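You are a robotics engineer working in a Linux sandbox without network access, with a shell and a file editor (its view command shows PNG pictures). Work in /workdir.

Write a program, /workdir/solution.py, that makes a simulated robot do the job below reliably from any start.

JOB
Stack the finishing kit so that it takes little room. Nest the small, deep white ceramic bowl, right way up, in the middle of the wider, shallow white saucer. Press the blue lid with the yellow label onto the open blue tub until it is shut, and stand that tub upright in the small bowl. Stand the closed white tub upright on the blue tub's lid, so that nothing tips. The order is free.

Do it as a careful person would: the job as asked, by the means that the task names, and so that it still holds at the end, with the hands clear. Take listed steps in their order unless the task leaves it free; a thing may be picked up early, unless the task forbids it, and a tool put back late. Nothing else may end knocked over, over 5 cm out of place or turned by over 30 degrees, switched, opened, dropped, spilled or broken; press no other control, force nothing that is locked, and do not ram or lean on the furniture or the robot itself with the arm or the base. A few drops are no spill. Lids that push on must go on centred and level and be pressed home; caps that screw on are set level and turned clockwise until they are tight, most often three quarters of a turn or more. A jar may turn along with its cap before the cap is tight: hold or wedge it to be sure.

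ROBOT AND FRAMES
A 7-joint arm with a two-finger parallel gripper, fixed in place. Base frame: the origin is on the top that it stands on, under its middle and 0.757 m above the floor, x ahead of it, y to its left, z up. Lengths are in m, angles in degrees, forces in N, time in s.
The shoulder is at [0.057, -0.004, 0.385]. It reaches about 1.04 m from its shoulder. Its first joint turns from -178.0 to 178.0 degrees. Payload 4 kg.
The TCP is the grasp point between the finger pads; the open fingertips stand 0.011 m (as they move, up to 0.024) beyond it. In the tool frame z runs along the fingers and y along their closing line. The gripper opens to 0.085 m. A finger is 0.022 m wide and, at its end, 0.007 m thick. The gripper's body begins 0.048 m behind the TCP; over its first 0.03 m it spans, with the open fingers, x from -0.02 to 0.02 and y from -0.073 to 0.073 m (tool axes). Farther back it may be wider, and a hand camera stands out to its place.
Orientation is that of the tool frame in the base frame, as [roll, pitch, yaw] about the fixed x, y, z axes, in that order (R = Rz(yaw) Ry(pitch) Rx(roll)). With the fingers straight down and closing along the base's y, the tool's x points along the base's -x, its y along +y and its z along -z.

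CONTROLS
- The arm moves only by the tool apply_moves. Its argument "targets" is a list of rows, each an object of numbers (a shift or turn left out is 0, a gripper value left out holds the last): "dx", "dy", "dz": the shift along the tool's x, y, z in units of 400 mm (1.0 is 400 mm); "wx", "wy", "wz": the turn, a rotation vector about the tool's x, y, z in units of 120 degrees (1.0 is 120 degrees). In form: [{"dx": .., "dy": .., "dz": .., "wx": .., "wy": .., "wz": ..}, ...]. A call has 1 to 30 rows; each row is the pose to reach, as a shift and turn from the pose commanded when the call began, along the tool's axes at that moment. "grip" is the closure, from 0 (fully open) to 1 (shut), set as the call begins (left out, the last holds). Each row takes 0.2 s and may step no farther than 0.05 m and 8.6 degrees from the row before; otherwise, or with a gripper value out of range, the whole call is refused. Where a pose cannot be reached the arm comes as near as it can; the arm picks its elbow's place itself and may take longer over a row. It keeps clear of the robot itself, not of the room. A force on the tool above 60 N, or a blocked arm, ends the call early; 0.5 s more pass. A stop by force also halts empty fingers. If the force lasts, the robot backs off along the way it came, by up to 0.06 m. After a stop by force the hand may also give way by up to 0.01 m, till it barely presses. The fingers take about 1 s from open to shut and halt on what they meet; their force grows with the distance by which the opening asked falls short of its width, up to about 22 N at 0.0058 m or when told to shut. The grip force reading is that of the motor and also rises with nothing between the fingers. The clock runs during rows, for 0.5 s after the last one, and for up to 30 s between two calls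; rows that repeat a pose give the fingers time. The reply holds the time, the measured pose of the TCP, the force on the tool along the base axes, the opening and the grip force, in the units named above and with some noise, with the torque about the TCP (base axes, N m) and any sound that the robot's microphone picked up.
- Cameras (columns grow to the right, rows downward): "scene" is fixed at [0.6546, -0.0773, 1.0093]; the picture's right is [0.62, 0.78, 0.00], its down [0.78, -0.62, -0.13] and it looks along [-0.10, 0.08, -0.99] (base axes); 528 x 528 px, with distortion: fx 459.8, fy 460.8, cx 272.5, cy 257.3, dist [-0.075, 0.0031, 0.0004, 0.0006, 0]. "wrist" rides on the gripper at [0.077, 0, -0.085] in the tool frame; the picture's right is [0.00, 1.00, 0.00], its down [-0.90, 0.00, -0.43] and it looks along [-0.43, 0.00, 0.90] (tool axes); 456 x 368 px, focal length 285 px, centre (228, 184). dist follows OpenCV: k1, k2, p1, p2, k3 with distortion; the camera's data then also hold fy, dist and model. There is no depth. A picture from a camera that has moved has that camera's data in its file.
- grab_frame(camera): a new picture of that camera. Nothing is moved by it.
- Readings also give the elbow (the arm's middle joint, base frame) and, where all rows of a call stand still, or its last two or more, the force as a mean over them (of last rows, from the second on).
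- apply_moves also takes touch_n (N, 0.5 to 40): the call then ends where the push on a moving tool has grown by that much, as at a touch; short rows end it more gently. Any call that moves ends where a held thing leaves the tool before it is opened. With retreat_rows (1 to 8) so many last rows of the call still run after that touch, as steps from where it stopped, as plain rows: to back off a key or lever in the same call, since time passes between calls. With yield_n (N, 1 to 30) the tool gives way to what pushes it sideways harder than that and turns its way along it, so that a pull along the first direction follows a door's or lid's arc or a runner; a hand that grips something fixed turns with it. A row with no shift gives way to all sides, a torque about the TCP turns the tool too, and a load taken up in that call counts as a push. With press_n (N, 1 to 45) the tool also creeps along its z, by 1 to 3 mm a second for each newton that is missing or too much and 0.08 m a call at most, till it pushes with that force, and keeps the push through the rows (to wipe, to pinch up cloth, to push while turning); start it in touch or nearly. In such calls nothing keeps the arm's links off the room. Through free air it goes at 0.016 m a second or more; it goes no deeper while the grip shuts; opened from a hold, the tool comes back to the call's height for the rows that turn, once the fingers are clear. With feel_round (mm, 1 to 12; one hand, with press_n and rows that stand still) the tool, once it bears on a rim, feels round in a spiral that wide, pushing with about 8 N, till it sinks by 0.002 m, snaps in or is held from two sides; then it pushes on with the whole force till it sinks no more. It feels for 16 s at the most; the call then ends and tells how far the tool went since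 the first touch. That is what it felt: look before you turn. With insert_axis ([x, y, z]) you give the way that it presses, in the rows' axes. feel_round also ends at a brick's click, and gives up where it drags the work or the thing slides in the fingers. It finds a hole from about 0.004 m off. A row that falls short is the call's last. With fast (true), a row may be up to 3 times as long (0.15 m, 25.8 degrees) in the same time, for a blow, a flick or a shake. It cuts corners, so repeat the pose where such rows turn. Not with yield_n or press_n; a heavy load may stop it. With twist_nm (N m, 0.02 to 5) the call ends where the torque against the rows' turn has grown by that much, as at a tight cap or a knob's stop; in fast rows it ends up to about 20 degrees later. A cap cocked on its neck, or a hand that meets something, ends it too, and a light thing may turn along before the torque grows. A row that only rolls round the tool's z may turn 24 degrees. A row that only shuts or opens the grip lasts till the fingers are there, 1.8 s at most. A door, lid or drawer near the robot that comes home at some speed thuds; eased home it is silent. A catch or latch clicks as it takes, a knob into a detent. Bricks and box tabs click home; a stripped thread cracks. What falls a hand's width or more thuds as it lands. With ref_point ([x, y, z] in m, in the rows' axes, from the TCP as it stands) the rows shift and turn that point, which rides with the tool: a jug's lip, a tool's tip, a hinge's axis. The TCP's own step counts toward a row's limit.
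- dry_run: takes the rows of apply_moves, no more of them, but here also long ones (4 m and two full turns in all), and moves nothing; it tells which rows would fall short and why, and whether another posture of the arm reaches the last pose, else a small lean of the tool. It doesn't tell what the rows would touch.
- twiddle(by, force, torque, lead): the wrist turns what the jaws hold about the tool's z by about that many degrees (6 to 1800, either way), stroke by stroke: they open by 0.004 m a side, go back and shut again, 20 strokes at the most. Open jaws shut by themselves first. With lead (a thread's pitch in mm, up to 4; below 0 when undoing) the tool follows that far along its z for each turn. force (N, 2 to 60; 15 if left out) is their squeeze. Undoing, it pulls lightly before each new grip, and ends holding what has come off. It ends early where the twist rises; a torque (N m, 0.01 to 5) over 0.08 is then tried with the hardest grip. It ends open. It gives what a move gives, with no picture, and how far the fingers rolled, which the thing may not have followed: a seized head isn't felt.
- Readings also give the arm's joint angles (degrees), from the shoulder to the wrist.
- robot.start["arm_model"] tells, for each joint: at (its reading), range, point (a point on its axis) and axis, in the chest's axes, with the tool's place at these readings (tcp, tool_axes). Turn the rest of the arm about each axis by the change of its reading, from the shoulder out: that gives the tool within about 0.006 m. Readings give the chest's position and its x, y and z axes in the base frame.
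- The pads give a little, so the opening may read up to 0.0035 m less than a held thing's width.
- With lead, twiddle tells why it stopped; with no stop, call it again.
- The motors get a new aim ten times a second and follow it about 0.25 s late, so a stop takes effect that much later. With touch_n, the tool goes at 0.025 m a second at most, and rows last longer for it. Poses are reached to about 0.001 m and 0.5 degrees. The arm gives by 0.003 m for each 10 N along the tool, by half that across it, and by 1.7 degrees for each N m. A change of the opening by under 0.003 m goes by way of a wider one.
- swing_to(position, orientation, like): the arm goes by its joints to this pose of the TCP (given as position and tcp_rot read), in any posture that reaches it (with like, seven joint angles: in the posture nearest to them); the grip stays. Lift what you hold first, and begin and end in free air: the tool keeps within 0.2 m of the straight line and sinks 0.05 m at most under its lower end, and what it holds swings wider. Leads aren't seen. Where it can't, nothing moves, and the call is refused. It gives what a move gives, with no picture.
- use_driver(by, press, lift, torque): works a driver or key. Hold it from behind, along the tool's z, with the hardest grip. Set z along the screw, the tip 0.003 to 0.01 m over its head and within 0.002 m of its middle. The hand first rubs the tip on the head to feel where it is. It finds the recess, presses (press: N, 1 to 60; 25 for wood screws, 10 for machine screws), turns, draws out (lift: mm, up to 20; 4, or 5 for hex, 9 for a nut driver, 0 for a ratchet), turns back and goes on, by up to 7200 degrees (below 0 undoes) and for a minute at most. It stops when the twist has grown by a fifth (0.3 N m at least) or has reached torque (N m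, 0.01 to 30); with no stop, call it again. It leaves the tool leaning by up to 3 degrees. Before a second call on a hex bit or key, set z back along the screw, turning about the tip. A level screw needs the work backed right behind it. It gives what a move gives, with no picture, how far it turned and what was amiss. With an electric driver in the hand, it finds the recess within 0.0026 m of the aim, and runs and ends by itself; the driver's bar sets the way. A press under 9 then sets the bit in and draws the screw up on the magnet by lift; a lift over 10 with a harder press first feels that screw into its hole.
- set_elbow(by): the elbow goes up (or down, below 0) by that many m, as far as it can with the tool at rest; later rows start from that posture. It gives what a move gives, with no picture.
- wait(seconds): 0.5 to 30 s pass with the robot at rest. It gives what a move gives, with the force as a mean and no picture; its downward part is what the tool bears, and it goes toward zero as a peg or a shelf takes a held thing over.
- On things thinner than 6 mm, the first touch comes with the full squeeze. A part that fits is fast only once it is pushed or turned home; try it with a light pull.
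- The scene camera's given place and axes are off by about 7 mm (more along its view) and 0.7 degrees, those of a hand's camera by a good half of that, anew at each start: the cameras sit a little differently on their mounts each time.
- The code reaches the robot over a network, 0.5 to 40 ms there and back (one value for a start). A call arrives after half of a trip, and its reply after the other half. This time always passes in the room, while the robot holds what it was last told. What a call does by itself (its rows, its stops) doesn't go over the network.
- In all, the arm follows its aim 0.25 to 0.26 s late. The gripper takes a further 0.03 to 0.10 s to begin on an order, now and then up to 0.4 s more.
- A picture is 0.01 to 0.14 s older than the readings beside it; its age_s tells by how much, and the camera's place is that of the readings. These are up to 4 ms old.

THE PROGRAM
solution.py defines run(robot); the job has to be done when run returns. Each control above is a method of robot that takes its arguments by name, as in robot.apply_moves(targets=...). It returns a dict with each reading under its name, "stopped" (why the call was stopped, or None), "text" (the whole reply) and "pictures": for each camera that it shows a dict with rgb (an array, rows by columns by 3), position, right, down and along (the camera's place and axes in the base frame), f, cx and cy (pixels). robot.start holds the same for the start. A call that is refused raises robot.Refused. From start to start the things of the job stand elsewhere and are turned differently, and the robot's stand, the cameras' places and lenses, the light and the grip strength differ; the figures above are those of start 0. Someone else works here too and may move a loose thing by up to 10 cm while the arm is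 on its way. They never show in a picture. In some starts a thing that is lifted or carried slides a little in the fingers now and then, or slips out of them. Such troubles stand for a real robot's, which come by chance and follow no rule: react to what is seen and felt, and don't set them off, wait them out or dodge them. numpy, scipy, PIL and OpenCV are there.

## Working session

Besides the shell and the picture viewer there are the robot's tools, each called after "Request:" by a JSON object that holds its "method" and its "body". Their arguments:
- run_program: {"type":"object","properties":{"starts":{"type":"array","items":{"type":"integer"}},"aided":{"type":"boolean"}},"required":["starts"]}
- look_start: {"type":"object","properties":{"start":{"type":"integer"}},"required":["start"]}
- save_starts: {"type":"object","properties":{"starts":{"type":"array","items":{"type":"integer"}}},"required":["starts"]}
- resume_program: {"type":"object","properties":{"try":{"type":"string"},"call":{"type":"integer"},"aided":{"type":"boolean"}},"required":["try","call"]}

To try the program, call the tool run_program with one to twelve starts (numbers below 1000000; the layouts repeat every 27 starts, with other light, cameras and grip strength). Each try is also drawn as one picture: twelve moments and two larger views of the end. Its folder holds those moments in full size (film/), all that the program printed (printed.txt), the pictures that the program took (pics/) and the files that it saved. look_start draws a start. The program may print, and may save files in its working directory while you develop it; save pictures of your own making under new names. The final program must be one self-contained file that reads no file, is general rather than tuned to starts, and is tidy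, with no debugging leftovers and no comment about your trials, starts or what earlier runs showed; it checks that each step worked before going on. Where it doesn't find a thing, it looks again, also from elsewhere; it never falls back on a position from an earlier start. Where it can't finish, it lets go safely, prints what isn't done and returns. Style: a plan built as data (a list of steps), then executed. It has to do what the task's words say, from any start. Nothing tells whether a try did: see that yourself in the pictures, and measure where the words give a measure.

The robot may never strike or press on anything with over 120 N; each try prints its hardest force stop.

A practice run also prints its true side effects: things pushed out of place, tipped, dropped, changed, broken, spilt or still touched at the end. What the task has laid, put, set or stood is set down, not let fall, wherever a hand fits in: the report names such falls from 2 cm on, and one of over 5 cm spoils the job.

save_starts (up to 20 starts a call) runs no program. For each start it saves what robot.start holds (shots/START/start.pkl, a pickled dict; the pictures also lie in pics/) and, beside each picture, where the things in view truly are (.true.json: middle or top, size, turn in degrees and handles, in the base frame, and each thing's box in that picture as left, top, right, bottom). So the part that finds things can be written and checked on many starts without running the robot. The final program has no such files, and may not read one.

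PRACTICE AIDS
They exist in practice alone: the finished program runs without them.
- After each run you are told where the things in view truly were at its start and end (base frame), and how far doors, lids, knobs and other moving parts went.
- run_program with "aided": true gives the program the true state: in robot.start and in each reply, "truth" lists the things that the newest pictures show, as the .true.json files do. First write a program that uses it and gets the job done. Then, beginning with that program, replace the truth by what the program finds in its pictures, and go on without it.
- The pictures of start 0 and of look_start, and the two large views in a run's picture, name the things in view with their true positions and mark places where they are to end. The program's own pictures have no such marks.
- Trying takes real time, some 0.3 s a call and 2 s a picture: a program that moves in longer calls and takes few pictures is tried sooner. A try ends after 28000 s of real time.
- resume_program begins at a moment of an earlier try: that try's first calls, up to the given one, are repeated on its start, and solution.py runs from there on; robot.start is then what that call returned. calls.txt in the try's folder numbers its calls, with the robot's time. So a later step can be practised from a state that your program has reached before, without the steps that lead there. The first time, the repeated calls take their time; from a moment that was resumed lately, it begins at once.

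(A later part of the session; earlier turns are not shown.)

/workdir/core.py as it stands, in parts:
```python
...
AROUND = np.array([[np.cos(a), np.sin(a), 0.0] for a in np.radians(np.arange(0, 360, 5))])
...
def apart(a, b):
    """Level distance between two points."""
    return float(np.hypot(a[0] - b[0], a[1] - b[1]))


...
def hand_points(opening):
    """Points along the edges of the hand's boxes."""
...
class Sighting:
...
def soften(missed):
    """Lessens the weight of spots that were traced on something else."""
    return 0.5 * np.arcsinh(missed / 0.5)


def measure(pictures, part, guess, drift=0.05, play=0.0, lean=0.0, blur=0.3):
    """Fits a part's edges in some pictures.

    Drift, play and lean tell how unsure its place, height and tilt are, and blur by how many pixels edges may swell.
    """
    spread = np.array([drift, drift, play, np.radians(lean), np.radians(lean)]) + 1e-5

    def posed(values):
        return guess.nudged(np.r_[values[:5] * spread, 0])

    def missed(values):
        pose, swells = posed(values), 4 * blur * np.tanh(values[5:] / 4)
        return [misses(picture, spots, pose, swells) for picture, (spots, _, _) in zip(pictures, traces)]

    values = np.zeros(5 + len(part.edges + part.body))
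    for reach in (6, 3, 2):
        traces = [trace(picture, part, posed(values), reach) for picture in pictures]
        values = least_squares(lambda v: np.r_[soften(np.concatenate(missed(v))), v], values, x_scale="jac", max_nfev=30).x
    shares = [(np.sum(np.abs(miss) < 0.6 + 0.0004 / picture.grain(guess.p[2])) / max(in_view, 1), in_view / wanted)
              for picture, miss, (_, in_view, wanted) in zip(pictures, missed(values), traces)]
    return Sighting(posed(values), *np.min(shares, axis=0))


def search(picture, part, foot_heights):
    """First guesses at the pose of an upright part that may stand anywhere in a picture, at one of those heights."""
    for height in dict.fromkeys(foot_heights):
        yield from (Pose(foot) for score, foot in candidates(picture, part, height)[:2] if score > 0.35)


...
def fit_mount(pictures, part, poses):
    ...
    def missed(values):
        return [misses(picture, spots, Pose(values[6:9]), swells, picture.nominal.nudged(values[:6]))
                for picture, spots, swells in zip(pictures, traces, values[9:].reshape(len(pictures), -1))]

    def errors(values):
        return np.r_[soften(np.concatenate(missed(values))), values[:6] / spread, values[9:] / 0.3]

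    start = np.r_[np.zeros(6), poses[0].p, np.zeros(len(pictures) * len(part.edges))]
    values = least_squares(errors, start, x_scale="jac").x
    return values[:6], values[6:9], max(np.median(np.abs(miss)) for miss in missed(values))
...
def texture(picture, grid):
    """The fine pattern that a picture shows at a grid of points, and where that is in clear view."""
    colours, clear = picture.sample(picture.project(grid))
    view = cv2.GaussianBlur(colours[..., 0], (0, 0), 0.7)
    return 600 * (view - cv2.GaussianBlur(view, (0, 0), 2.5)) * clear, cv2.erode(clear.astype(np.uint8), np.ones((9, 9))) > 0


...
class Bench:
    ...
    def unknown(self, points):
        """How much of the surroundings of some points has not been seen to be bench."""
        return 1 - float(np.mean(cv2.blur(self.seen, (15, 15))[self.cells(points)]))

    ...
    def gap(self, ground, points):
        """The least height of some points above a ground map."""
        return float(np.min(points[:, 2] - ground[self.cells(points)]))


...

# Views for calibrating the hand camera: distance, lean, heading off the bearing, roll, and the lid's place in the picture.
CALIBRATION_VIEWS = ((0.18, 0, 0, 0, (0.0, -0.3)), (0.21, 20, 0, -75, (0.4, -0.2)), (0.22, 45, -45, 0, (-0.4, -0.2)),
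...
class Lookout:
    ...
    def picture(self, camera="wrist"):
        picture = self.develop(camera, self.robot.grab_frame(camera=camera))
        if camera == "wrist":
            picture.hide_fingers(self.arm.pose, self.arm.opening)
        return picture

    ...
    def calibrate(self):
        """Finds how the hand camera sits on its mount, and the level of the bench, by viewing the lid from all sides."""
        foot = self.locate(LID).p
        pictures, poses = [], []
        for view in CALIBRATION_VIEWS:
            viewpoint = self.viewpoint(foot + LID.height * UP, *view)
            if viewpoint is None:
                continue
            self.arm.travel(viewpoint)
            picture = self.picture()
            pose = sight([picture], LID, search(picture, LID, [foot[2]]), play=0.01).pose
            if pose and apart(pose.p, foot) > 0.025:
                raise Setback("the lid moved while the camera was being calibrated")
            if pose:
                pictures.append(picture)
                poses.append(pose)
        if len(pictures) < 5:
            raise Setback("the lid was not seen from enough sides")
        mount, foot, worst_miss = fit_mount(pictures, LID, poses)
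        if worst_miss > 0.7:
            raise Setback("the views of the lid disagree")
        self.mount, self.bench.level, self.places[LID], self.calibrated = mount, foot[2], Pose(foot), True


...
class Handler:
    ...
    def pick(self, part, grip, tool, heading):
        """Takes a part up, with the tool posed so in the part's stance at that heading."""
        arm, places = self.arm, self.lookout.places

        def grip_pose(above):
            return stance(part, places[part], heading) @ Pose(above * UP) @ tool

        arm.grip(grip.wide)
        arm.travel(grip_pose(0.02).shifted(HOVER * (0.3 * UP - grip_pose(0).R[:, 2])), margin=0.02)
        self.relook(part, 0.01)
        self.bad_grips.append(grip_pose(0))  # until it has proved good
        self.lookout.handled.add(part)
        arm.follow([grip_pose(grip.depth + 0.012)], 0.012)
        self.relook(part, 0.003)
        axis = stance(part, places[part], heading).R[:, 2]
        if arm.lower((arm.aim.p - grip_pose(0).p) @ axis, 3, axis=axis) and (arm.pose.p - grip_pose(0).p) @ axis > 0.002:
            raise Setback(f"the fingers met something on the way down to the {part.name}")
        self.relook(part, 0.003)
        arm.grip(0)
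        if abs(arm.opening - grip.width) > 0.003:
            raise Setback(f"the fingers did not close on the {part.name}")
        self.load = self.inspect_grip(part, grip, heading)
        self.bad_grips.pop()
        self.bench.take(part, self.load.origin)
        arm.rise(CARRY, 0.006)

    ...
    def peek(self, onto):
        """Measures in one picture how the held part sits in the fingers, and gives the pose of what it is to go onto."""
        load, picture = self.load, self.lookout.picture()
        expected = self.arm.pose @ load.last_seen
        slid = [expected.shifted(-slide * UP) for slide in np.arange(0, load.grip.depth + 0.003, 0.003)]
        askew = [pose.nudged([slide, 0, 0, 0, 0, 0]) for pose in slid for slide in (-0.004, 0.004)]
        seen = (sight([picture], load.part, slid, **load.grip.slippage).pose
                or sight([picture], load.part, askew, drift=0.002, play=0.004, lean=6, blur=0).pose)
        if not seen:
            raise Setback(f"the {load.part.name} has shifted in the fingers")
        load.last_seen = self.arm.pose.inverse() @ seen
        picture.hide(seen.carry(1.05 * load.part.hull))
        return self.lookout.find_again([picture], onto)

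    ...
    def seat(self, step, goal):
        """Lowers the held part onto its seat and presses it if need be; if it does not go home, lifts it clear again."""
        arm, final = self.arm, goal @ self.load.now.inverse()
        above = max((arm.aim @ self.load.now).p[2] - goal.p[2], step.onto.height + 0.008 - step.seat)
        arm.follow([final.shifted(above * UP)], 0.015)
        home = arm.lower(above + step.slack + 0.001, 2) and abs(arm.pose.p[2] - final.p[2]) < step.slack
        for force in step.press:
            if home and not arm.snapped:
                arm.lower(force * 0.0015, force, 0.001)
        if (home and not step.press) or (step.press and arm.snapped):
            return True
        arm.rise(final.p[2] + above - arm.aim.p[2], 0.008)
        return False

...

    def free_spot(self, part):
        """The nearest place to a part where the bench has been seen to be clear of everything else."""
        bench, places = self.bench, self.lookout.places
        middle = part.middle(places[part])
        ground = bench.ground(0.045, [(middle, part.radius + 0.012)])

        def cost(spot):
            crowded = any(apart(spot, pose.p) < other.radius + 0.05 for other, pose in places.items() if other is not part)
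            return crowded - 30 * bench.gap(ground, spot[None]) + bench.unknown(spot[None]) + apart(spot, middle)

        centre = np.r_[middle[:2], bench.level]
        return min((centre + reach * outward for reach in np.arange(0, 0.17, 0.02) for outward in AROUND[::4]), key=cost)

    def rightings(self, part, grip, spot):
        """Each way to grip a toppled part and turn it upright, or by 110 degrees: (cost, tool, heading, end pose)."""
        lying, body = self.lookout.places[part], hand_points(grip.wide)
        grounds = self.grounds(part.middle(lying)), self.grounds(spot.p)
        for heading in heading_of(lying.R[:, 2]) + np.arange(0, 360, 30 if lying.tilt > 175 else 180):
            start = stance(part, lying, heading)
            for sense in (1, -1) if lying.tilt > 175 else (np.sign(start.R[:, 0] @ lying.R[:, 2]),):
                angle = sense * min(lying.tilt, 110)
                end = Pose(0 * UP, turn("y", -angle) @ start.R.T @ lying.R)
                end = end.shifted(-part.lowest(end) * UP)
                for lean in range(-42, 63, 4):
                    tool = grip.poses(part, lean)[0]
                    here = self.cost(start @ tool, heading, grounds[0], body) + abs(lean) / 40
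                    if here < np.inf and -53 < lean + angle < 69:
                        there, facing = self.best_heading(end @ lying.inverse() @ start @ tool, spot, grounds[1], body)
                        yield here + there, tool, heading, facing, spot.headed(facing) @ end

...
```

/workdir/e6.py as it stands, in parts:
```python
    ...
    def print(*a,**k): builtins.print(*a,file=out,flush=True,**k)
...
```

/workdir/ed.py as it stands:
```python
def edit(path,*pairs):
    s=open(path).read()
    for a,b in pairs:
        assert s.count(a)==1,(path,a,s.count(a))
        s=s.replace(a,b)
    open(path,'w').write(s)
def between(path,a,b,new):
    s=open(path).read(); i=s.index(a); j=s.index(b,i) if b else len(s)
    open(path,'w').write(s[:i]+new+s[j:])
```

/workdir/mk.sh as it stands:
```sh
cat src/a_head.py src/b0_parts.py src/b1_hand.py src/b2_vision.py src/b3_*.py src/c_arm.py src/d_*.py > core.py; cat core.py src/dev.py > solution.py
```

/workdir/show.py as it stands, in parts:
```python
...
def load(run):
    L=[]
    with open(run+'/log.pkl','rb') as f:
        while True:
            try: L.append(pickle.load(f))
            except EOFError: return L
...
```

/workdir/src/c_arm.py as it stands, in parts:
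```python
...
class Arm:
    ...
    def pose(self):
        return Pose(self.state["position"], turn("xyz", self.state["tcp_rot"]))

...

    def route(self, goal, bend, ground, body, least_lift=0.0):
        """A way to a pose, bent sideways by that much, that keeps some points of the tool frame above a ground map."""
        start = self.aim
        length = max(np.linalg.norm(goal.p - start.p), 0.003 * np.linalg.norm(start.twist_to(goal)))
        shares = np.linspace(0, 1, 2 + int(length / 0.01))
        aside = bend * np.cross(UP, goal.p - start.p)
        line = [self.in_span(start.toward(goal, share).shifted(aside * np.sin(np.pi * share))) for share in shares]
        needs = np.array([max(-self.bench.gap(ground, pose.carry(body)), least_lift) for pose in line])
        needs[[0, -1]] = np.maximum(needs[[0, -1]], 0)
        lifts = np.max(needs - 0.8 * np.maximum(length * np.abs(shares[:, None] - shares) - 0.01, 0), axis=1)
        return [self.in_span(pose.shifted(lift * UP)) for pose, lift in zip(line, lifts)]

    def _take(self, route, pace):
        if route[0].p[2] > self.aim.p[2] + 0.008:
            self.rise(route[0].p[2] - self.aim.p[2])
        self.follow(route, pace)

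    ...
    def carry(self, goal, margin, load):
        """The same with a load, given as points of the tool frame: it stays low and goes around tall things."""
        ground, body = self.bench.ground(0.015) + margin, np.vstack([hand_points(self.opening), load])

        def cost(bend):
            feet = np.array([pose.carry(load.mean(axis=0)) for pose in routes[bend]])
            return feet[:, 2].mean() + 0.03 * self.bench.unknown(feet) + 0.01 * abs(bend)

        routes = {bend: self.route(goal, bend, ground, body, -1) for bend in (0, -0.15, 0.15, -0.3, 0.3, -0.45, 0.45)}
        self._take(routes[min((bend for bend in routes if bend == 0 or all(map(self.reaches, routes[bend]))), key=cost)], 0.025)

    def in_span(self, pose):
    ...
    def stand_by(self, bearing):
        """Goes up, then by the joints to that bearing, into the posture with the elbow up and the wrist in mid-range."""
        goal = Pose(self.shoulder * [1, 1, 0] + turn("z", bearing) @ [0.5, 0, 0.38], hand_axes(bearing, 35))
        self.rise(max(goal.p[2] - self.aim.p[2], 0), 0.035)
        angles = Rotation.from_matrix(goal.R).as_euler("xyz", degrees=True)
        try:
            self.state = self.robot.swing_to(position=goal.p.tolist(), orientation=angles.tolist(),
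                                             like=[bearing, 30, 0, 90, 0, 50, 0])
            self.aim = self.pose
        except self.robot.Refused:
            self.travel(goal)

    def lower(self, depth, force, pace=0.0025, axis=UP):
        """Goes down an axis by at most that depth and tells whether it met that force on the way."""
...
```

```bash
cd /workdir && python3 - <<'E'
from ed import *
edit('src/b2_vision.py',('''    values = np.zeros(5 + len(part.edges + part.body))
''','''    def errors(values):
        return np.r_[soften(np.concatenate(missed(values))), values]

    values = np.zeros(5 + len(part.edges + part.body))
'''),
('''least_squares(lambda v: np.r_[soften(np.concatenate(missed(v))), v], values, x_scale="jac", max_nfev=30).x''','''least_squares(errors, values, x_scale="jac", max_nfev=30).x'''))
edit('src/b3_relief.py',('''    return 600 * (view - cv2.GaussianBlur(view, (0, 0), 2.5)) * clear, cv2.erode(clear.astype(np.uint8), np.ones((9, 9))) > 0
''','''    pattern = 600 * (view - cv2.GaussianBlur(view, (0, 0), 2.5))
    return pattern * clear, cv2.erode(clear.astype(np.uint8), np.ones((9, 9))) > 0
'''))
edit('src/c_arm.py',('''        self._take(routes[min((bend for bend in routes if bend == 0 or all(map(self.reaches, routes[bend]))), key=cost)], 0.025)
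''','''        usable = [bow for bow in routes if bow == 0 or all(map(self.reaches, routes[bow]))]
        self._take(routes[min(usable, key=cost)], 0.025)
'''),
('''        def cost(bend):
            feet = np.array([pose.carry(load.mean(axis=0)) for pose in routes[bend]])
            return feet[:, 2].mean() + 0.03 * self.bench.unknown(feet) + 0.01 * abs(bend)

        routes = {bend: self.route(goal, bend, ground, body, -1) for bend in (0, -0.15, 0.15, -0.3, 0.3, -0.45, 0.45)}
''','''        routes = {bow: self.route(goal, bow, ground, body, -np.inf) for bow in (0, -0.15, 0.15, -0.3, 0.3, -0.45, 0.45)}

        def cost(bow):
            track = np.array([pose.carry(load.mean(axis=0)) for pose in routes[bow]])
            return track[:, 2].mean() + 0.03 * self.bench.unknown(track) + 0.01 * abs(bow)

'''),
("hand_points(self.opening), load])\n\n","hand_points(self.opening), load])\n"),
('''    def route(self, goal, bend, ground, body, least_lift=0.0):
        """A way to a pose, bent sideways by that much, that keeps some points of the tool frame above a ground map."""''',
'''    def route(self, goal, bow, ground, body, least_lift=0.0):
        """A way to a pose, bowed sideways by that much, that keeps some points of the tool frame above a ground map."""'''),
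("aside = bend * np.cross","aside = bow * np.cross"),
('''"""Goes up, then by the joints to that bearing, into the posture with the elbow up and the wrist in mid-range."""''','''"""Goes up, then by the joints to that bearing, ending with the elbow up and the wrist in mid-range."""'''))
edit('src/d_0_lookout.py',("# Views for calibrating the hand camera: distance, lean, heading off the bearing, roll, and the lid's place in the picture.","# Views for calibrating the hand camera: distance, lean, swing off the bearing, roll, the lid's place in the picture."),
('''"""Finds how the hand camera sits on its mount, and the level of the bench, by viewing the lid from all sides."""''','''"""Finds how the hand camera sits on its mount, and the bench's level, by viewing the lid from all sides."""'''))
edit('src/d_1_handler.py',('''        if arm.lower((arm.aim.p - grip_pose(0).p) @ axis, 3, axis=axis) and (arm.pose.p - grip_pose(0).p) @ axis > 0.002:
''','''        touched = arm.lower((arm.aim.p - grip_pose(0).p) @ axis, 3, axis=axis)
        if touched and (arm.pose.p - grip_pose(0).p) @ axis > 0.002:
'''),
('''"""Measures in one picture how the held part sits in the fingers, and gives the pose of what it is to go onto."""''','''"""Measures in one picture how the held part sits in the fingers, and gives the pose of what it goes onto."""'''),
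('''"""Lowers the held part onto its seat and presses it if need be; if it does not go home, lifts it clear again."""''','''"""Lowers the held part onto its seat and presses it if need be; lifts it clear again unless it goes home."""'''))
between('src/d_1_handler.py','    def free_spot(','    def rightings(','''    def free_spot(self, part):
        """The nearest place to a part where the bench has been seen to be clear of everything else."""
        bench, places = self.bench, self.lookout.places
        middle = np.r_[part.middle(places[part])[:2], bench.level]
        ground = bench.ground(0.045, [(middle, part.radius + 0.012)])

        def cost(spot):
            crowded = any(apart(spot, places[other].p) < other.radius + 0.05 for other in places if other is not part)
            return crowded - 30 * bench.gap(ground, spot[None]) + bench.unknown(spot[None]) + apart(spot, middle)

        return min((middle + step * way for step in np.arange(0, 0.17, 0.02) for way in AROUND[::4]), key=cost)

''')
E
sh mk.sh; awk 'length>120{print NR": "$0}' core.py; python3 - <<'E'
import ast,re,collections
s=open('/workdir/core.py').read(); t=ast.parse(s)
names=collections.Counter(re.findall(r'[A-Za-z_]\w*',s))
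print([n for n,c in names.items() if c==1 and re.search(r'(def |class |^|, |\n    )%s\b *(\(|=|,|:)'%n,s,re.M) and any(isinstance(x,(ast.FunctionDef,ast.ClassDef)) and x.name==n or isinstance(x,ast.Name) and x.id==n and isinstance(x.ctx,ast.Store) or isinstance(x,ast.arg) and x.arg==n or isinstance(x,ast.Attribute) and x.attr==n and isinstance(x.ctx,ast.Store) for x in ast.walk(t))])
for f in ast.walk(t):
    if isinstance(f,ast.FunctionDef):
        st={x.id for x in ast.walk(f) if isinstance(x,ast.Name) and isinstance(x.ctx,ast.Store)}|{a.arg for a in f.args.args}; ld={x.id for x in ast.walk(f) if isinstance(x,ast.Name) and isinstance(x.ctx,ast.Load)}
        if st-ld-{'_','self'}: print(f.name,st-ld)
L=s.split('\n')
for i,l in enumerate(L):
    if re.match(r'(def |class |@dataclass|# ---)',l) and not L[i-1].startswith('@'):
        k=0
        while L[i-1-k]=='': k+=1
        if k!=2 and not L[i-1-k].startswith('# ---'): print('blank',i+1,k,l)
E
sed -n '/^# -* picking and placing/,/^# -* the plan/p' core.py
```

```text
['__matmul__', 'run']
# ---------------------------------------------------------------- picking and placing

HOVER = 0.035  # how far back along the fingers the hand stops for a first close look
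PEEK = 0.052  # how far short of its seat a held part stops, so that both show in one picture
CARRY = 0.012  # how high a held part passes over other things


@dataclass
class Load:
    """A part in the fingers."""
    part: Part
    grip: Grip
    origin: Pose  # where it was taken from
    held: Pose  # its frame in the tool's frame
    first_seen: Pose  # that frame as the camera saw it before the lift, to tell slides from the camera's own errors
    last_seen: Pose

    @property
    def now(self):
        return self.last_seen @ self.first_seen.inverse() @ self.held


def cheapest(choices, complaint):
    """What follows the cost in the least costly of some tuples."""
    cost, *choice = min(choices, key=lambda choice: choice[0], default=[np.inf])
    if cost == np.inf:
        raise Impasse(complaint)
    return choice


def stance(part, pose, heading):
    """The frame in which a part is gripped: its own, or, if it is toppled, an upright one with its lid as it lies."""
    if pose.tilt < TOPPLED:
        return pose.headed(heading)
    to_lid = (part.height - 0.005) * UP
    return Pose(pose.carry(to_lid) - to_lid, turn("z", heading))


class Handler:
    """Takes parts up and sets them down, looking before each move that depends on where a part is."""

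    def __init__(self, arm, bench, lookout):
        self.arm, self.bench, self.lookout = arm, bench, lookout
        self.load = None
        self.bad_grips = []

    @property
    def holding(self):
        return self.load is not None and self.arm.opening > self.load.grip.width - 0.003

    def cost(self, pose, heading, grounds, body):
        """How ill a pose of the hand suits the arm and the room around it; infinite if it is out of reach."""
        arm, back = self.arm, turn("z", heading) @ [-PEEK, 0, 0.03]
        swing = abs((heading - arm.bearing(pose.p) + 180) % 360 - 180)
        if swing > 150 or not all(arm.reaches(pose.shifted(shift)) for shift in (0, back, 0.02 * UP)):
            return np.inf
        points = pose.carry(body)
        tight, loose = (np.clip(-self.bench.gap(ground, points) - 0.002, 0, 0.03) for ground in grounds)
        strain = max(arm.span(pose) - EASY_SPAN, 0)
        tried = sum(apart(pose.p, bad.p) < 0.02 and pose.R[:, 1] @ bad.R[:, 1] > 0.9 for bad in self.bad_grips)
        return 600 * tight + 100 * loose + 150 * strain + 3 * tried + swing / 100

    def best_heading(self, tool, stance, grounds, body):
        """The least (cost, heading) of holding a part in that stance with the tool posed so in its frame."""
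        headings = self.arm.bearing(stance.p) + np.arange(-70, 71, 10)
        return min((self.cost(stance.headed(heading) @ tool, heading, grounds, body), heading) for heading in headings)

    def grounds(self, point):
        """Ground maps with a tight and a loose margin, without the parts that stand at that point."""
        discs = [(part.middle(pose), part.radius + 0.010) for part, pose in self.lookout.places.items()]
        return [self.bench.ground(margin, [disc for disc in discs if apart(disc[0], point) < 0.02])
                for margin in (0.005, 0.02)]

    def choose_grip(self, step, source, seat):
        """The tool's pose in the part's frame and the heading at the source that suit both ends of the move best."""
        body, grounds = hand_points(step.grip.wide), (self.grounds(source.p), self.grounds(seat.p))
        choices = []
        for lean in range(0, 68, 3):
            for tool in step.grip.poses(step.part, lean):
                here, there = (self.best_heading(tool, *end, body) for end in zip((source, seat), grounds))
                choices.append((here[0] + there[0] + lean / 40, tool, here[1]))
        return cheapest(choices, f"the {step.part.name} or its place is out of reach")

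    def relook(self, part, slack):
        """Checks that a part is still within slack of its place, notes where exactly, and gives the picture."""
        was, picture = self.lookout.places[part], self.lookout.picture()
        too_low = picture.camera.p[2] < part.middle(was)[2] + 0.035
        pose = was if too_low else self.lookout.find_again([picture], part)
        if not pose or apart(pose.p, was.p) > slack:
            raise Setback(f"the {part.name} is not where it was")
        return picture

    def pick(self, part, grip, tool, heading):
        """Takes a part up, with the tool posed so in the part's stance at that heading."""
        arm, places = self.arm, self.lookout.places

        def grip_pose(above):
            return stance(part, places[part], heading) @ Pose(above * UP) @ tool

        arm.grip(grip.wide)
        arm.travel(grip_pose(0.02).shifted(HOVER * (0.3 * UP - grip_pose(0).R[:, 2])), margin=0.02)
        self.relook(part, 0.01)
        self.bad_grips.append(grip_pose(0))  # until it has proved good
        self.lookout.handled.add(part)
        arm.follow([grip_pose(grip.depth + 0.012)], 0.012)
        self.relook(part, 0.003)
        axis = stance(part, places[part], heading).R[:, 2]
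        touched = arm.lower((arm.aim.p - grip_pose(0).p) @ axis, 3, axis=axis)
        if touched and (arm.pose.p - grip_pose(0).p) @ axis > 0.002:
            raise Setback(f"the fingers met something on the way down to the {part.name}")
        self.relook(part, 0.003)
        arm.grip(0)
        if abs(arm.opening - grip.width) > 0.003:
            raise Setback(f"the fingers did not close on the {part.name}")
        self.load = self.inspect_grip(part, grip, heading)
        self.bad_grips.pop()
        self.bench.take(part, self.load.origin)
        arm.rise(CARRY, 0.006)

    def inspect_grip(self, part, grip, heading):
        """Measures how a part sits between the fingers that have just closed on it."""
        picture, to_tool = self.relook(part, 0.008), self.arm.pose.inverse()
        origin = self.lookout.places[part]
        if origin.tilt < TOPPLED:
            origin = origin.headed(heading)
        seen = to_tool @ measure([picture], part, origin, **grip.slippage).pose
        return Load(part, grip, origin, to_tool @ origin, seen, seen)

    def carry(self, goal):
        """Takes the held part to a pose, or above it if something is in the way."""
        load = self.load
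        self.arm.carry(goal @ load.now.inverse(), max(CARRY, load.grip.depth), load.now.carry(load.part.hull))

    def peek(self, onto):
        """Measures in one picture how the held part sits in the fingers, and gives the pose of what it goes onto."""
        load, picture = self.load, self.lookout.picture()
        expected = self.arm.pose @ load.last_seen
        slid = [expected.shifted(-slide * UP) for slide in np.arange(0, load.grip.depth + 0.003, 0.003)]
        askew = [pose.nudged([slide, 0, 0, 0, 0, 0]) for pose in slid for slide in (-0.004, 0.004)]
        seen = (sight([picture], load.part, slid, **load.grip.slippage).pose
                or sight([picture], load.part, askew, drift=0.002, play=0.004, lean=6, blur=0).pose)
        if not seen:
            raise Setback(f"the {load.part.name} has shifted in the fingers")
        load.last_seen = self.arm.pose.inverse() @ seen
        picture.hide(seen.carry(1.05 * load.part.hull))
        return self.lookout.find_again([picture], onto)

    def place(self, step):
        for _ in range(6):
            target = self.lookout.places[step.onto].p
            cost, heading = self.best_heading(self.load.now.inverse(), Pose(target + step.seat * UP),
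                                              self.grounds(target), hand_points(step.grip.wide))
            if cost == np.inf:
                raise Setback(f"the {step.onto.name} is out of reach with this grip")
            axes = turn("z", heading)
            self.carry(Pose(target + axes @ [-PEEK, 0, step.onto.height + CARRY], axes))
            seen = self.peek(step.onto)
            if not seen or apart(seen.p, target) > 0.02:
                raise Setback(f"the {step.onto.name} is not where it was")
            if apart(seen.p, target) < 0.004 and self.seat(step, Pose(seen.p + step.seat * UP, axes)):
                self.let_go()
                return
        raise Setback(f"the {step.part.name} would not go into place")

    def seat(self, step, goal):
        """Lowers the held part onto its seat and presses it if need be; lifts it clear again unless it goes home."""
        arm, final = self.arm, goal @ self.load.now.inverse()
        above = max((arm.aim @ self.load.now).p[2] - goal.p[2], step.onto.height + 0.008 - step.seat)
        arm.follow([final.shifted(above * UP)], 0.015)
        home = arm.lower(above + step.slack + 0.001, 2) and abs(arm.pose.p[2] - final.p[2]) < step.slack
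        for force in step.press:
            if home and not arm.snapped:
                arm.lower(force * 0.0015, force, 0.001)
        if (home and not step.press) or (step.press and arm.snapped):
            return True
        arm.rise(final.p[2] + above - arm.aim.p[2], 0.008)
        return False

    def transfer(self, step):
        places = self.lookout.places
        seat = Pose(places[step.onto].p + step.seat * UP)
        self.pick(step.part, step.grip, *self.choose_grip(step, places[step.part], seat))
        self.place(step)

    def free_spot(self, part):
        """The nearest place to a part where the bench has been seen to be clear of everything else."""
        bench, places = self.bench, self.lookout.places
        middle = np.r_[part.middle(places[part])[:2], bench.level]
        ground = bench.ground(0.045, [(middle, part.radius + 0.012)])

        def cost(spot):
            crowded = any(apart(spot, places[other].p) < other.radius + 0.05 for other in places if other is not part)
            return crowded - 30 * bench.gap(ground, spot[None]) + bench.unknown(spot[None]) + apart(spot, middle)

        return min((middle + step * way for step in np.arange(0, 0.17, 0.02) for way in AROUND[::4]), key=cost)

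    def rightings(self, part, grip, spot):
        """Each way to grip a toppled part and turn it upright, or by 110 degrees: (cost, tool, heading, end pose)."""
        lying, body = self.lookout.places[part], hand_points(grip.wide)
        grounds = self.grounds(part.middle(lying)), self.grounds(spot.p)
        for heading in heading_of(lying.R[:, 2]) + np.arange(0, 360, 30 if lying.tilt > 175 else 180):
            start = stance(part, lying, heading)
            for sense in (1, -1) if lying.tilt > 175 else (np.sign(start.R[:, 0] @ lying.R[:, 2]),):
                angle = sense * min(lying.tilt, 110)
                end = Pose(0 * UP, turn("y", -angle) @ start.R.T @ lying.R)
                end = end.shifted(-part.lowest(end) * UP)
                for lean in range(-42, 63, 4):
                    tool = grip.poses(part, lean)[0]
                    here = self.cost(start @ tool, heading, grounds[0], body) + abs(lean) / 40
                    if here < np.inf and -53 < lean + angle < 69:
                        there, facing = self.best_heading(end @ lying.inverse() @ start @ tool, spot, grounds[1], body)
                        yield here + there, tool, heading, facing, spot.headed(facing) @ end

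    def right(self, part, grip):
        """Sets a toppled part down on a free spot, upright or so that it tips that way or onto its side."""
        lying = self.lookout.places[part]
        on_its_side = 60 < lying.tilt < 120 and part.lowest(lying) < self.bench.level + 0.006
        grip = replace(grip, depth=0.018 if on_its_side else 0.0085)
        choices = self.rightings(part, grip, Pose(self.free_spot(part)))
        tool, heading, facing, end = cheapest(choices, f"the toppled {part.name} is out of reach")
        self.pick(part, grip, tool, heading)
        self.carry(Pose(end.p + (CARRY + part.radius) * UP, turn("z", facing - heading) @ lying.R))
        self.carry(end.shifted(CARRY * UP))
        self.set_down()

    def set_down(self):
        self.arm.lower(self.load.part.lowest(self.arm.aim @ self.load.now) - self.bench.level + 0.01, 2)
        self.let_go()

    def let_go(self):
        """Opens the fingers a little and draws them up along the walls that they held."""
        load, self.load = self.load, None
        self.lookout.places[load.part] = Pose((self.arm.pose @ load.now).p)
        self.arm.grip(load.grip.width + 0.007)
        closing = self.arm.aim.R[:, 1]
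        self.arm.rise(0.06, 0.01, unit(UP - closing[2] * closing))

    def clear_hand(self):
        """Puts back whatever is still held, or notes where it was lost, and leaves the hand open and clear."""
        arm, load = self.arm, self.load
        if self.holding:
            with contextlib.suppress(Setback):
                self.carry(load.origin.shifted(CARRY * UP))
        if self.holding:
            self.set_down()
            return
        if load:
            self.load = None
            self.lookout.places[load.part] = Pose([*(arm.pose @ load.now).p[:2], self.bench.level])
        arm.grip(min(arm.opening + 0.012, FULL_OPENING))
        arm.rise(0.06, 0.01)


# ---------------------------------------------------------------- the plan
```

```bash
cd /workdir && ls && cat mk.sh && wc -l src/* core.py && cat src/a_head.py src/b0_parts.py src/b1_hand.py
```

```text
base.py
base2.py
core.py
data.py
e1.py
e2.py
e3.py
e4.py
e5.py
e6.py
ed.py
exlib.py
exlib2.py
kin.py
lib.py
maps.py
mk.sh
pics
rep.sh
runs
shots
show.py
solution.py
src
src_v1
src_v2
start0
t1.py
t10.py
t11.py
t12.py
t13.py
t14.py
t15.py
t16.py
t17.py
t18.py
t19.py
t2.py
t20.py
t21.py
t22.py
t23.py
t24.py
t25.py
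t26.py
t27.py
t28.py
t29.py
t3.py
t30.py
t31.py
t32.py
t4.py
t5.py
t6.py
t7.py
t8.py
t9.py
v
vis0.py
cat src/a_head.py src/b0_parts.py src/b1_hand.py src/b2_vision.py src/b3_*.py src/c_arm.py src/d_*.py > core.py; cat core.py src/dev.py > solution.py
    84 src/a_head.py
    65 src/b0_parts.py
    72 src/b1_hand.py
   279 src/b2_vision.py
    92 src/b3_relief.py
   165 src/c_arm.py
   140 src/d_0_lookout.py
   253 src/d_1_handler.py
   105 src/d_2_plan.py
    78 src/dev.py
  1255 core.py
  2588 total
"""Stacks the finishing kit: bowl in saucer, lid on blue tub, blue tub in bowl, white tub on top.

Lengths are in m, angles in degrees and forces in N, in the robot's base frame unless said otherwise.
"""
import contextlib
import itertools
from dataclasses import dataclass, replace

import cv2
import numpy as np
from scipy import ndimage
from scipy.optimize import least_squares
from scipy.spatial.transform import Rotation

UP = np.array([0.0, 0.0, 1.0])
AROUND = np.array([[np.cos(a), np.sin(a), 0.0] for a in np.radians(np.arange(0, 360, 5))])


class Setback(Exception):
    """A step went wrong in a way that a fresh attempt may put right."""


class Impasse(Exception):
    """The job cannot go on."""


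# ---------------------------------------------------------------- geometry

def turn(axis, degrees):
    return Rotation.from_euler(axis, degrees, degrees=True).as_matrix()


def unit(vector):
    return vector / np.linalg.norm(vector)


def apart(a, b):
    """Level distance between two points."""
    return float(np.hypot(a[0] - b[0], a[1] - b[1]))


def heading_of(vector):
    return float(np.degrees(np.arctan2(vector[1], vector[0])))


class Pose:
    """A frame: its origin p and its axes as the columns of R."""

    def __init__(self, p, R=np.eye(3)):
        self.p, self.R = np.array(p, float), np.array(R, float)

    def __matmul__(self, other):
        return Pose(self.carry(other.p), self.R @ other.R)

    def carry(self, points):
        return points @ self.R.T + self.p

    def inverse(self):
        return Pose(-self.R.T @ self.p, self.R.T)

    def shifted(self, shift):
        return Pose(self.p + shift, self.R)

    def nudged(self, change):
        """This frame shifted by change[:3] and turned by the rotation vector change[3:], in its own axes."""
        return self @ Pose(change[:3], Rotation.from_rotvec(change[3:]).as_matrix())

    def headed(self, heading):
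        """This frame turned about its own z until its x points toward that heading."""
        z = self.R[:, 2]
        y = unit(np.cross(z, turn("z", heading)[:, 0]))
        return Pose(self.p, np.column_stack([np.cross(y, z), y, z]))

    def twist_to(self, other):
        return Rotation.from_matrix(self.R.T @ other.R).as_rotvec(degrees=True)

    def toward(self, other, share):
        twist = Rotation.from_rotvec(share * self.twist_to(other), degrees=True)
        return Pose(self.p + share * (other.p - self.p), self.R @ twist.as_matrix())

    @property
    def tilt(self):
        return float(np.degrees(np.arccos(np.clip(self.R[2, 2], -1, 1))))


# ---------------------------------------------------------------- the parts of the kit

# Shades are mixes of a pixel's (lightness, blue over red, green over red), as logarithms relative to the bench's wood.
WHITE, BLUE = (1.0, 0.5, 0.0), (0.0, 1.0, 0.0)
# Hues are its (blue over green, green over red) in the same terms.
CHINA, IVORY, YELLOW, AMBER, NAVY = (0.33, 0.24), (0.28, 0.21), (-0.16, 0.12), (-0.19, -0.12), (0.70, 0.50)


@dataclass(frozen=True)
class Edge:
    """The outline of a ring (one height) or of a drum (its bottom and top), and how a shade steps outward over it."""
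    radius: float
    heights: tuple
    shade: tuple
    step: float
    wall: int = 0  # +1 or -1: an outer or inner wall of the same colour hides a ring where that wall is in view

    @property
    def points(self):
        return np.vstack([self.radius * AROUND + height * UP for height in self.heights])


@dataclass(frozen=True)
class Part:
    """A round part of the kit. Its own frame stands in the middle of its foot."""
    name: str
    radius: float
    height: float
    edges: tuple  # the first one is used in the search
    face: tuple  # the hue that shows within that edge
    body: tuple = ()  # the drum under its lid, which shows well only when it is toppled
    skin: tuple = ()  # the hue that it then shows

    @property
    def hull(self):
        return np.vstack([self.radius * AROUND[::3], self.radius * AROUND[::3] + self.height * UP])

    @property
    def drums(self):
        return [edge for edge in self.edges + self.body if len(edge.heights) == 2]

    def middle(self, pose):
        return pose.carry(self.height / 2 * UP)

    def lowest(self, pose):
        return float(pose.carry(np.vstack([0 * UP] + [drum.points for drum in self.drums]))[:, 2].min())


def lid_edges(foot):
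    """The rim of the yellow label and the outline of the blue lid, with the lid's foot at that height."""
    return Edge(0.0175, (foot + 0.0094,), BLUE, 0.60), Edge(0.0233, (foot, foot + 0.008), BLUE, -0.45)


SAUCER = Part("saucer", 0.055, 0.024, (Edge(0.0545, (0.024,), WHITE, -0.35),), CHINA)
BOWL = Part("small bowl", 0.0425, 0.030, (Edge(0.0426, (0.0293,), WHITE, -0.30),), CHINA)
OPEN_TUB = Part("open blue tub", 0.020, 0.021,
                (Edge(0.0182, (0.0205,), BLUE, 0.30, -1), Edge(0.0203, (0.0205,), BLUE, -0.25, +1)), AMBER)
LID = Part("blue lid", 0.024, 0.010, lid_edges(0.0), YELLOW, skin=NAVY)
SHUT_TUB = Part("shut blue tub", 0.024, 0.025, lid_edges(0.015), YELLOW,
                body=(Edge(0.020, (0.001, 0.015), BLUE, -0.45),), skin=NAVY)
WHITE_TUB = Part("white tub", 0.024, 0.031, (Edge(0.0234, (0.021, 0.029), WHITE, -0.40),), IVORY,
                 body=(Edge(0.020, (0.001, 0.021), WHITE, -0.40),), skin=IVORY)
KIT = (LID, OPEN_TUB, BOWL, SAUCER, WHITE_TUB)


# ---------------------------------------------------------------- the hand

FULL_OPENING = 0.0852
CAMERA = Pose([0.077, 0.0, -0.085], turn("y", -25.5) @ turn("z", 90))


def hand_axes(heading, lean):
    """Fingers down, leaning toward the heading, with the camera on the upper side."""
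    return turn("z", heading) @ turn("y", -lean) @ turn("x", 180)


def fingertip(opening):
    """How far the fingertips stand beyond the TCP; they swing on links as they close."""
    return np.sqrt(0.05715 ** 2 - (opening / 2 - 0.006) ** 2) - 0.0328


def hand_boxes(opening):
    """The hand as boxes in the tool frame, each as its x, y and z range; the fingers come first."""
    tip, pad = fingertip(opening), opening / 2
    finger = [((-0.011, 0.011), (pad, pad + 0.007), (tip - 0.038, tip)),
              ((-0.011, 0.011), (pad, pad + 0.014), (tip - 0.040, tip - 0.007)),
              ((-0.019, 0.019), (pad, pad + 0.020), (tip - 0.056, tip - 0.038)),
              ((-0.016, 0.016), (pad, pad + 0.034), (tip - 0.075, tip - 0.046))]
    mirrored = [(x, (-y[1], -y[0]), z) for x, y, z in finger]
    body = [((-0.020, 0.020), (-0.072, 0.072), (-0.095, -0.055)),
            ((-0.056, -0.030), (-0.024, 0.024), (-0.122, -0.084)),
            ((0.060, 0.099), (-0.016, 0.016), (-0.120, -0.084)),
            ((-0.038, 0.038), (-0.038, 0.038), (-0.150, -0.104)),
            ((-0.046, 0.080), (-0.050, 0.050), (-0.175, -0.137)),
            ((-0.046, 0.046), (-0.046, 0.046), (-0.330, -0.175))]
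    return finger + mirrored + body


def hand_points(opening):
    """Points along the edges of the hand's boxes."""
    points = []
    for box in hand_boxes(opening):
        for axis in range(3):
            spans = list(box)
            spans[axis] = np.linspace(*box[axis], 2 + int(np.ptp(box[axis]) / 0.012))
            points += itertools.product(*spans)
    return np.array(points)


@dataclass(frozen=True)
class Grip:
    """How the pads take hold of a part: across its middle, or on a rim whose wall slopes outward."""
    depth: float  # how far they reach below its top
    band: float  # the height of the band that they bear on
    width: float  # the opening when it is held
    wide: float  # the opening with which they come
    rim: float = 0.0
    slope: float = 0.0
    sway: float = 1.0  # by how many degrees it may be expected to tilt between the pads

    @property
    def slippage(self):
        """How freely a held part may seem to slide and tilt; it slides down far sooner than aside."""
        return dict(drift=0.0003 * self.sway, play=0.004, lean=self.sway, blur=0)

    def poses(self, part, lean):
        """The tool's poses in the part's own frame that centre the pads on it at that lean."""
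        axes, tip = hand_axes(0, lean), fingertip(self.width)
        across, along = np.meshgrid(np.linspace(-0.011, 0.011, 45), np.linspace(tip - 0.0375, tip, 76))
        pad = np.outer(across, axes[:, 0]) + np.outer(along, axes[:, 2])
        top = pad[:, 2].min() + self.depth
        bearing = pad[(pad[:, 2] < top) & (pad[:, 2] > top - self.band)]
        tool = Pose([-bearing[:, 0].mean(), 0, -top], axes)
        return [Pose([0, side * self.rim, part.height], turn("x", -side * self.slope)) @ tool
                for side in ((1, -1) if self.rim else (1,))]
```

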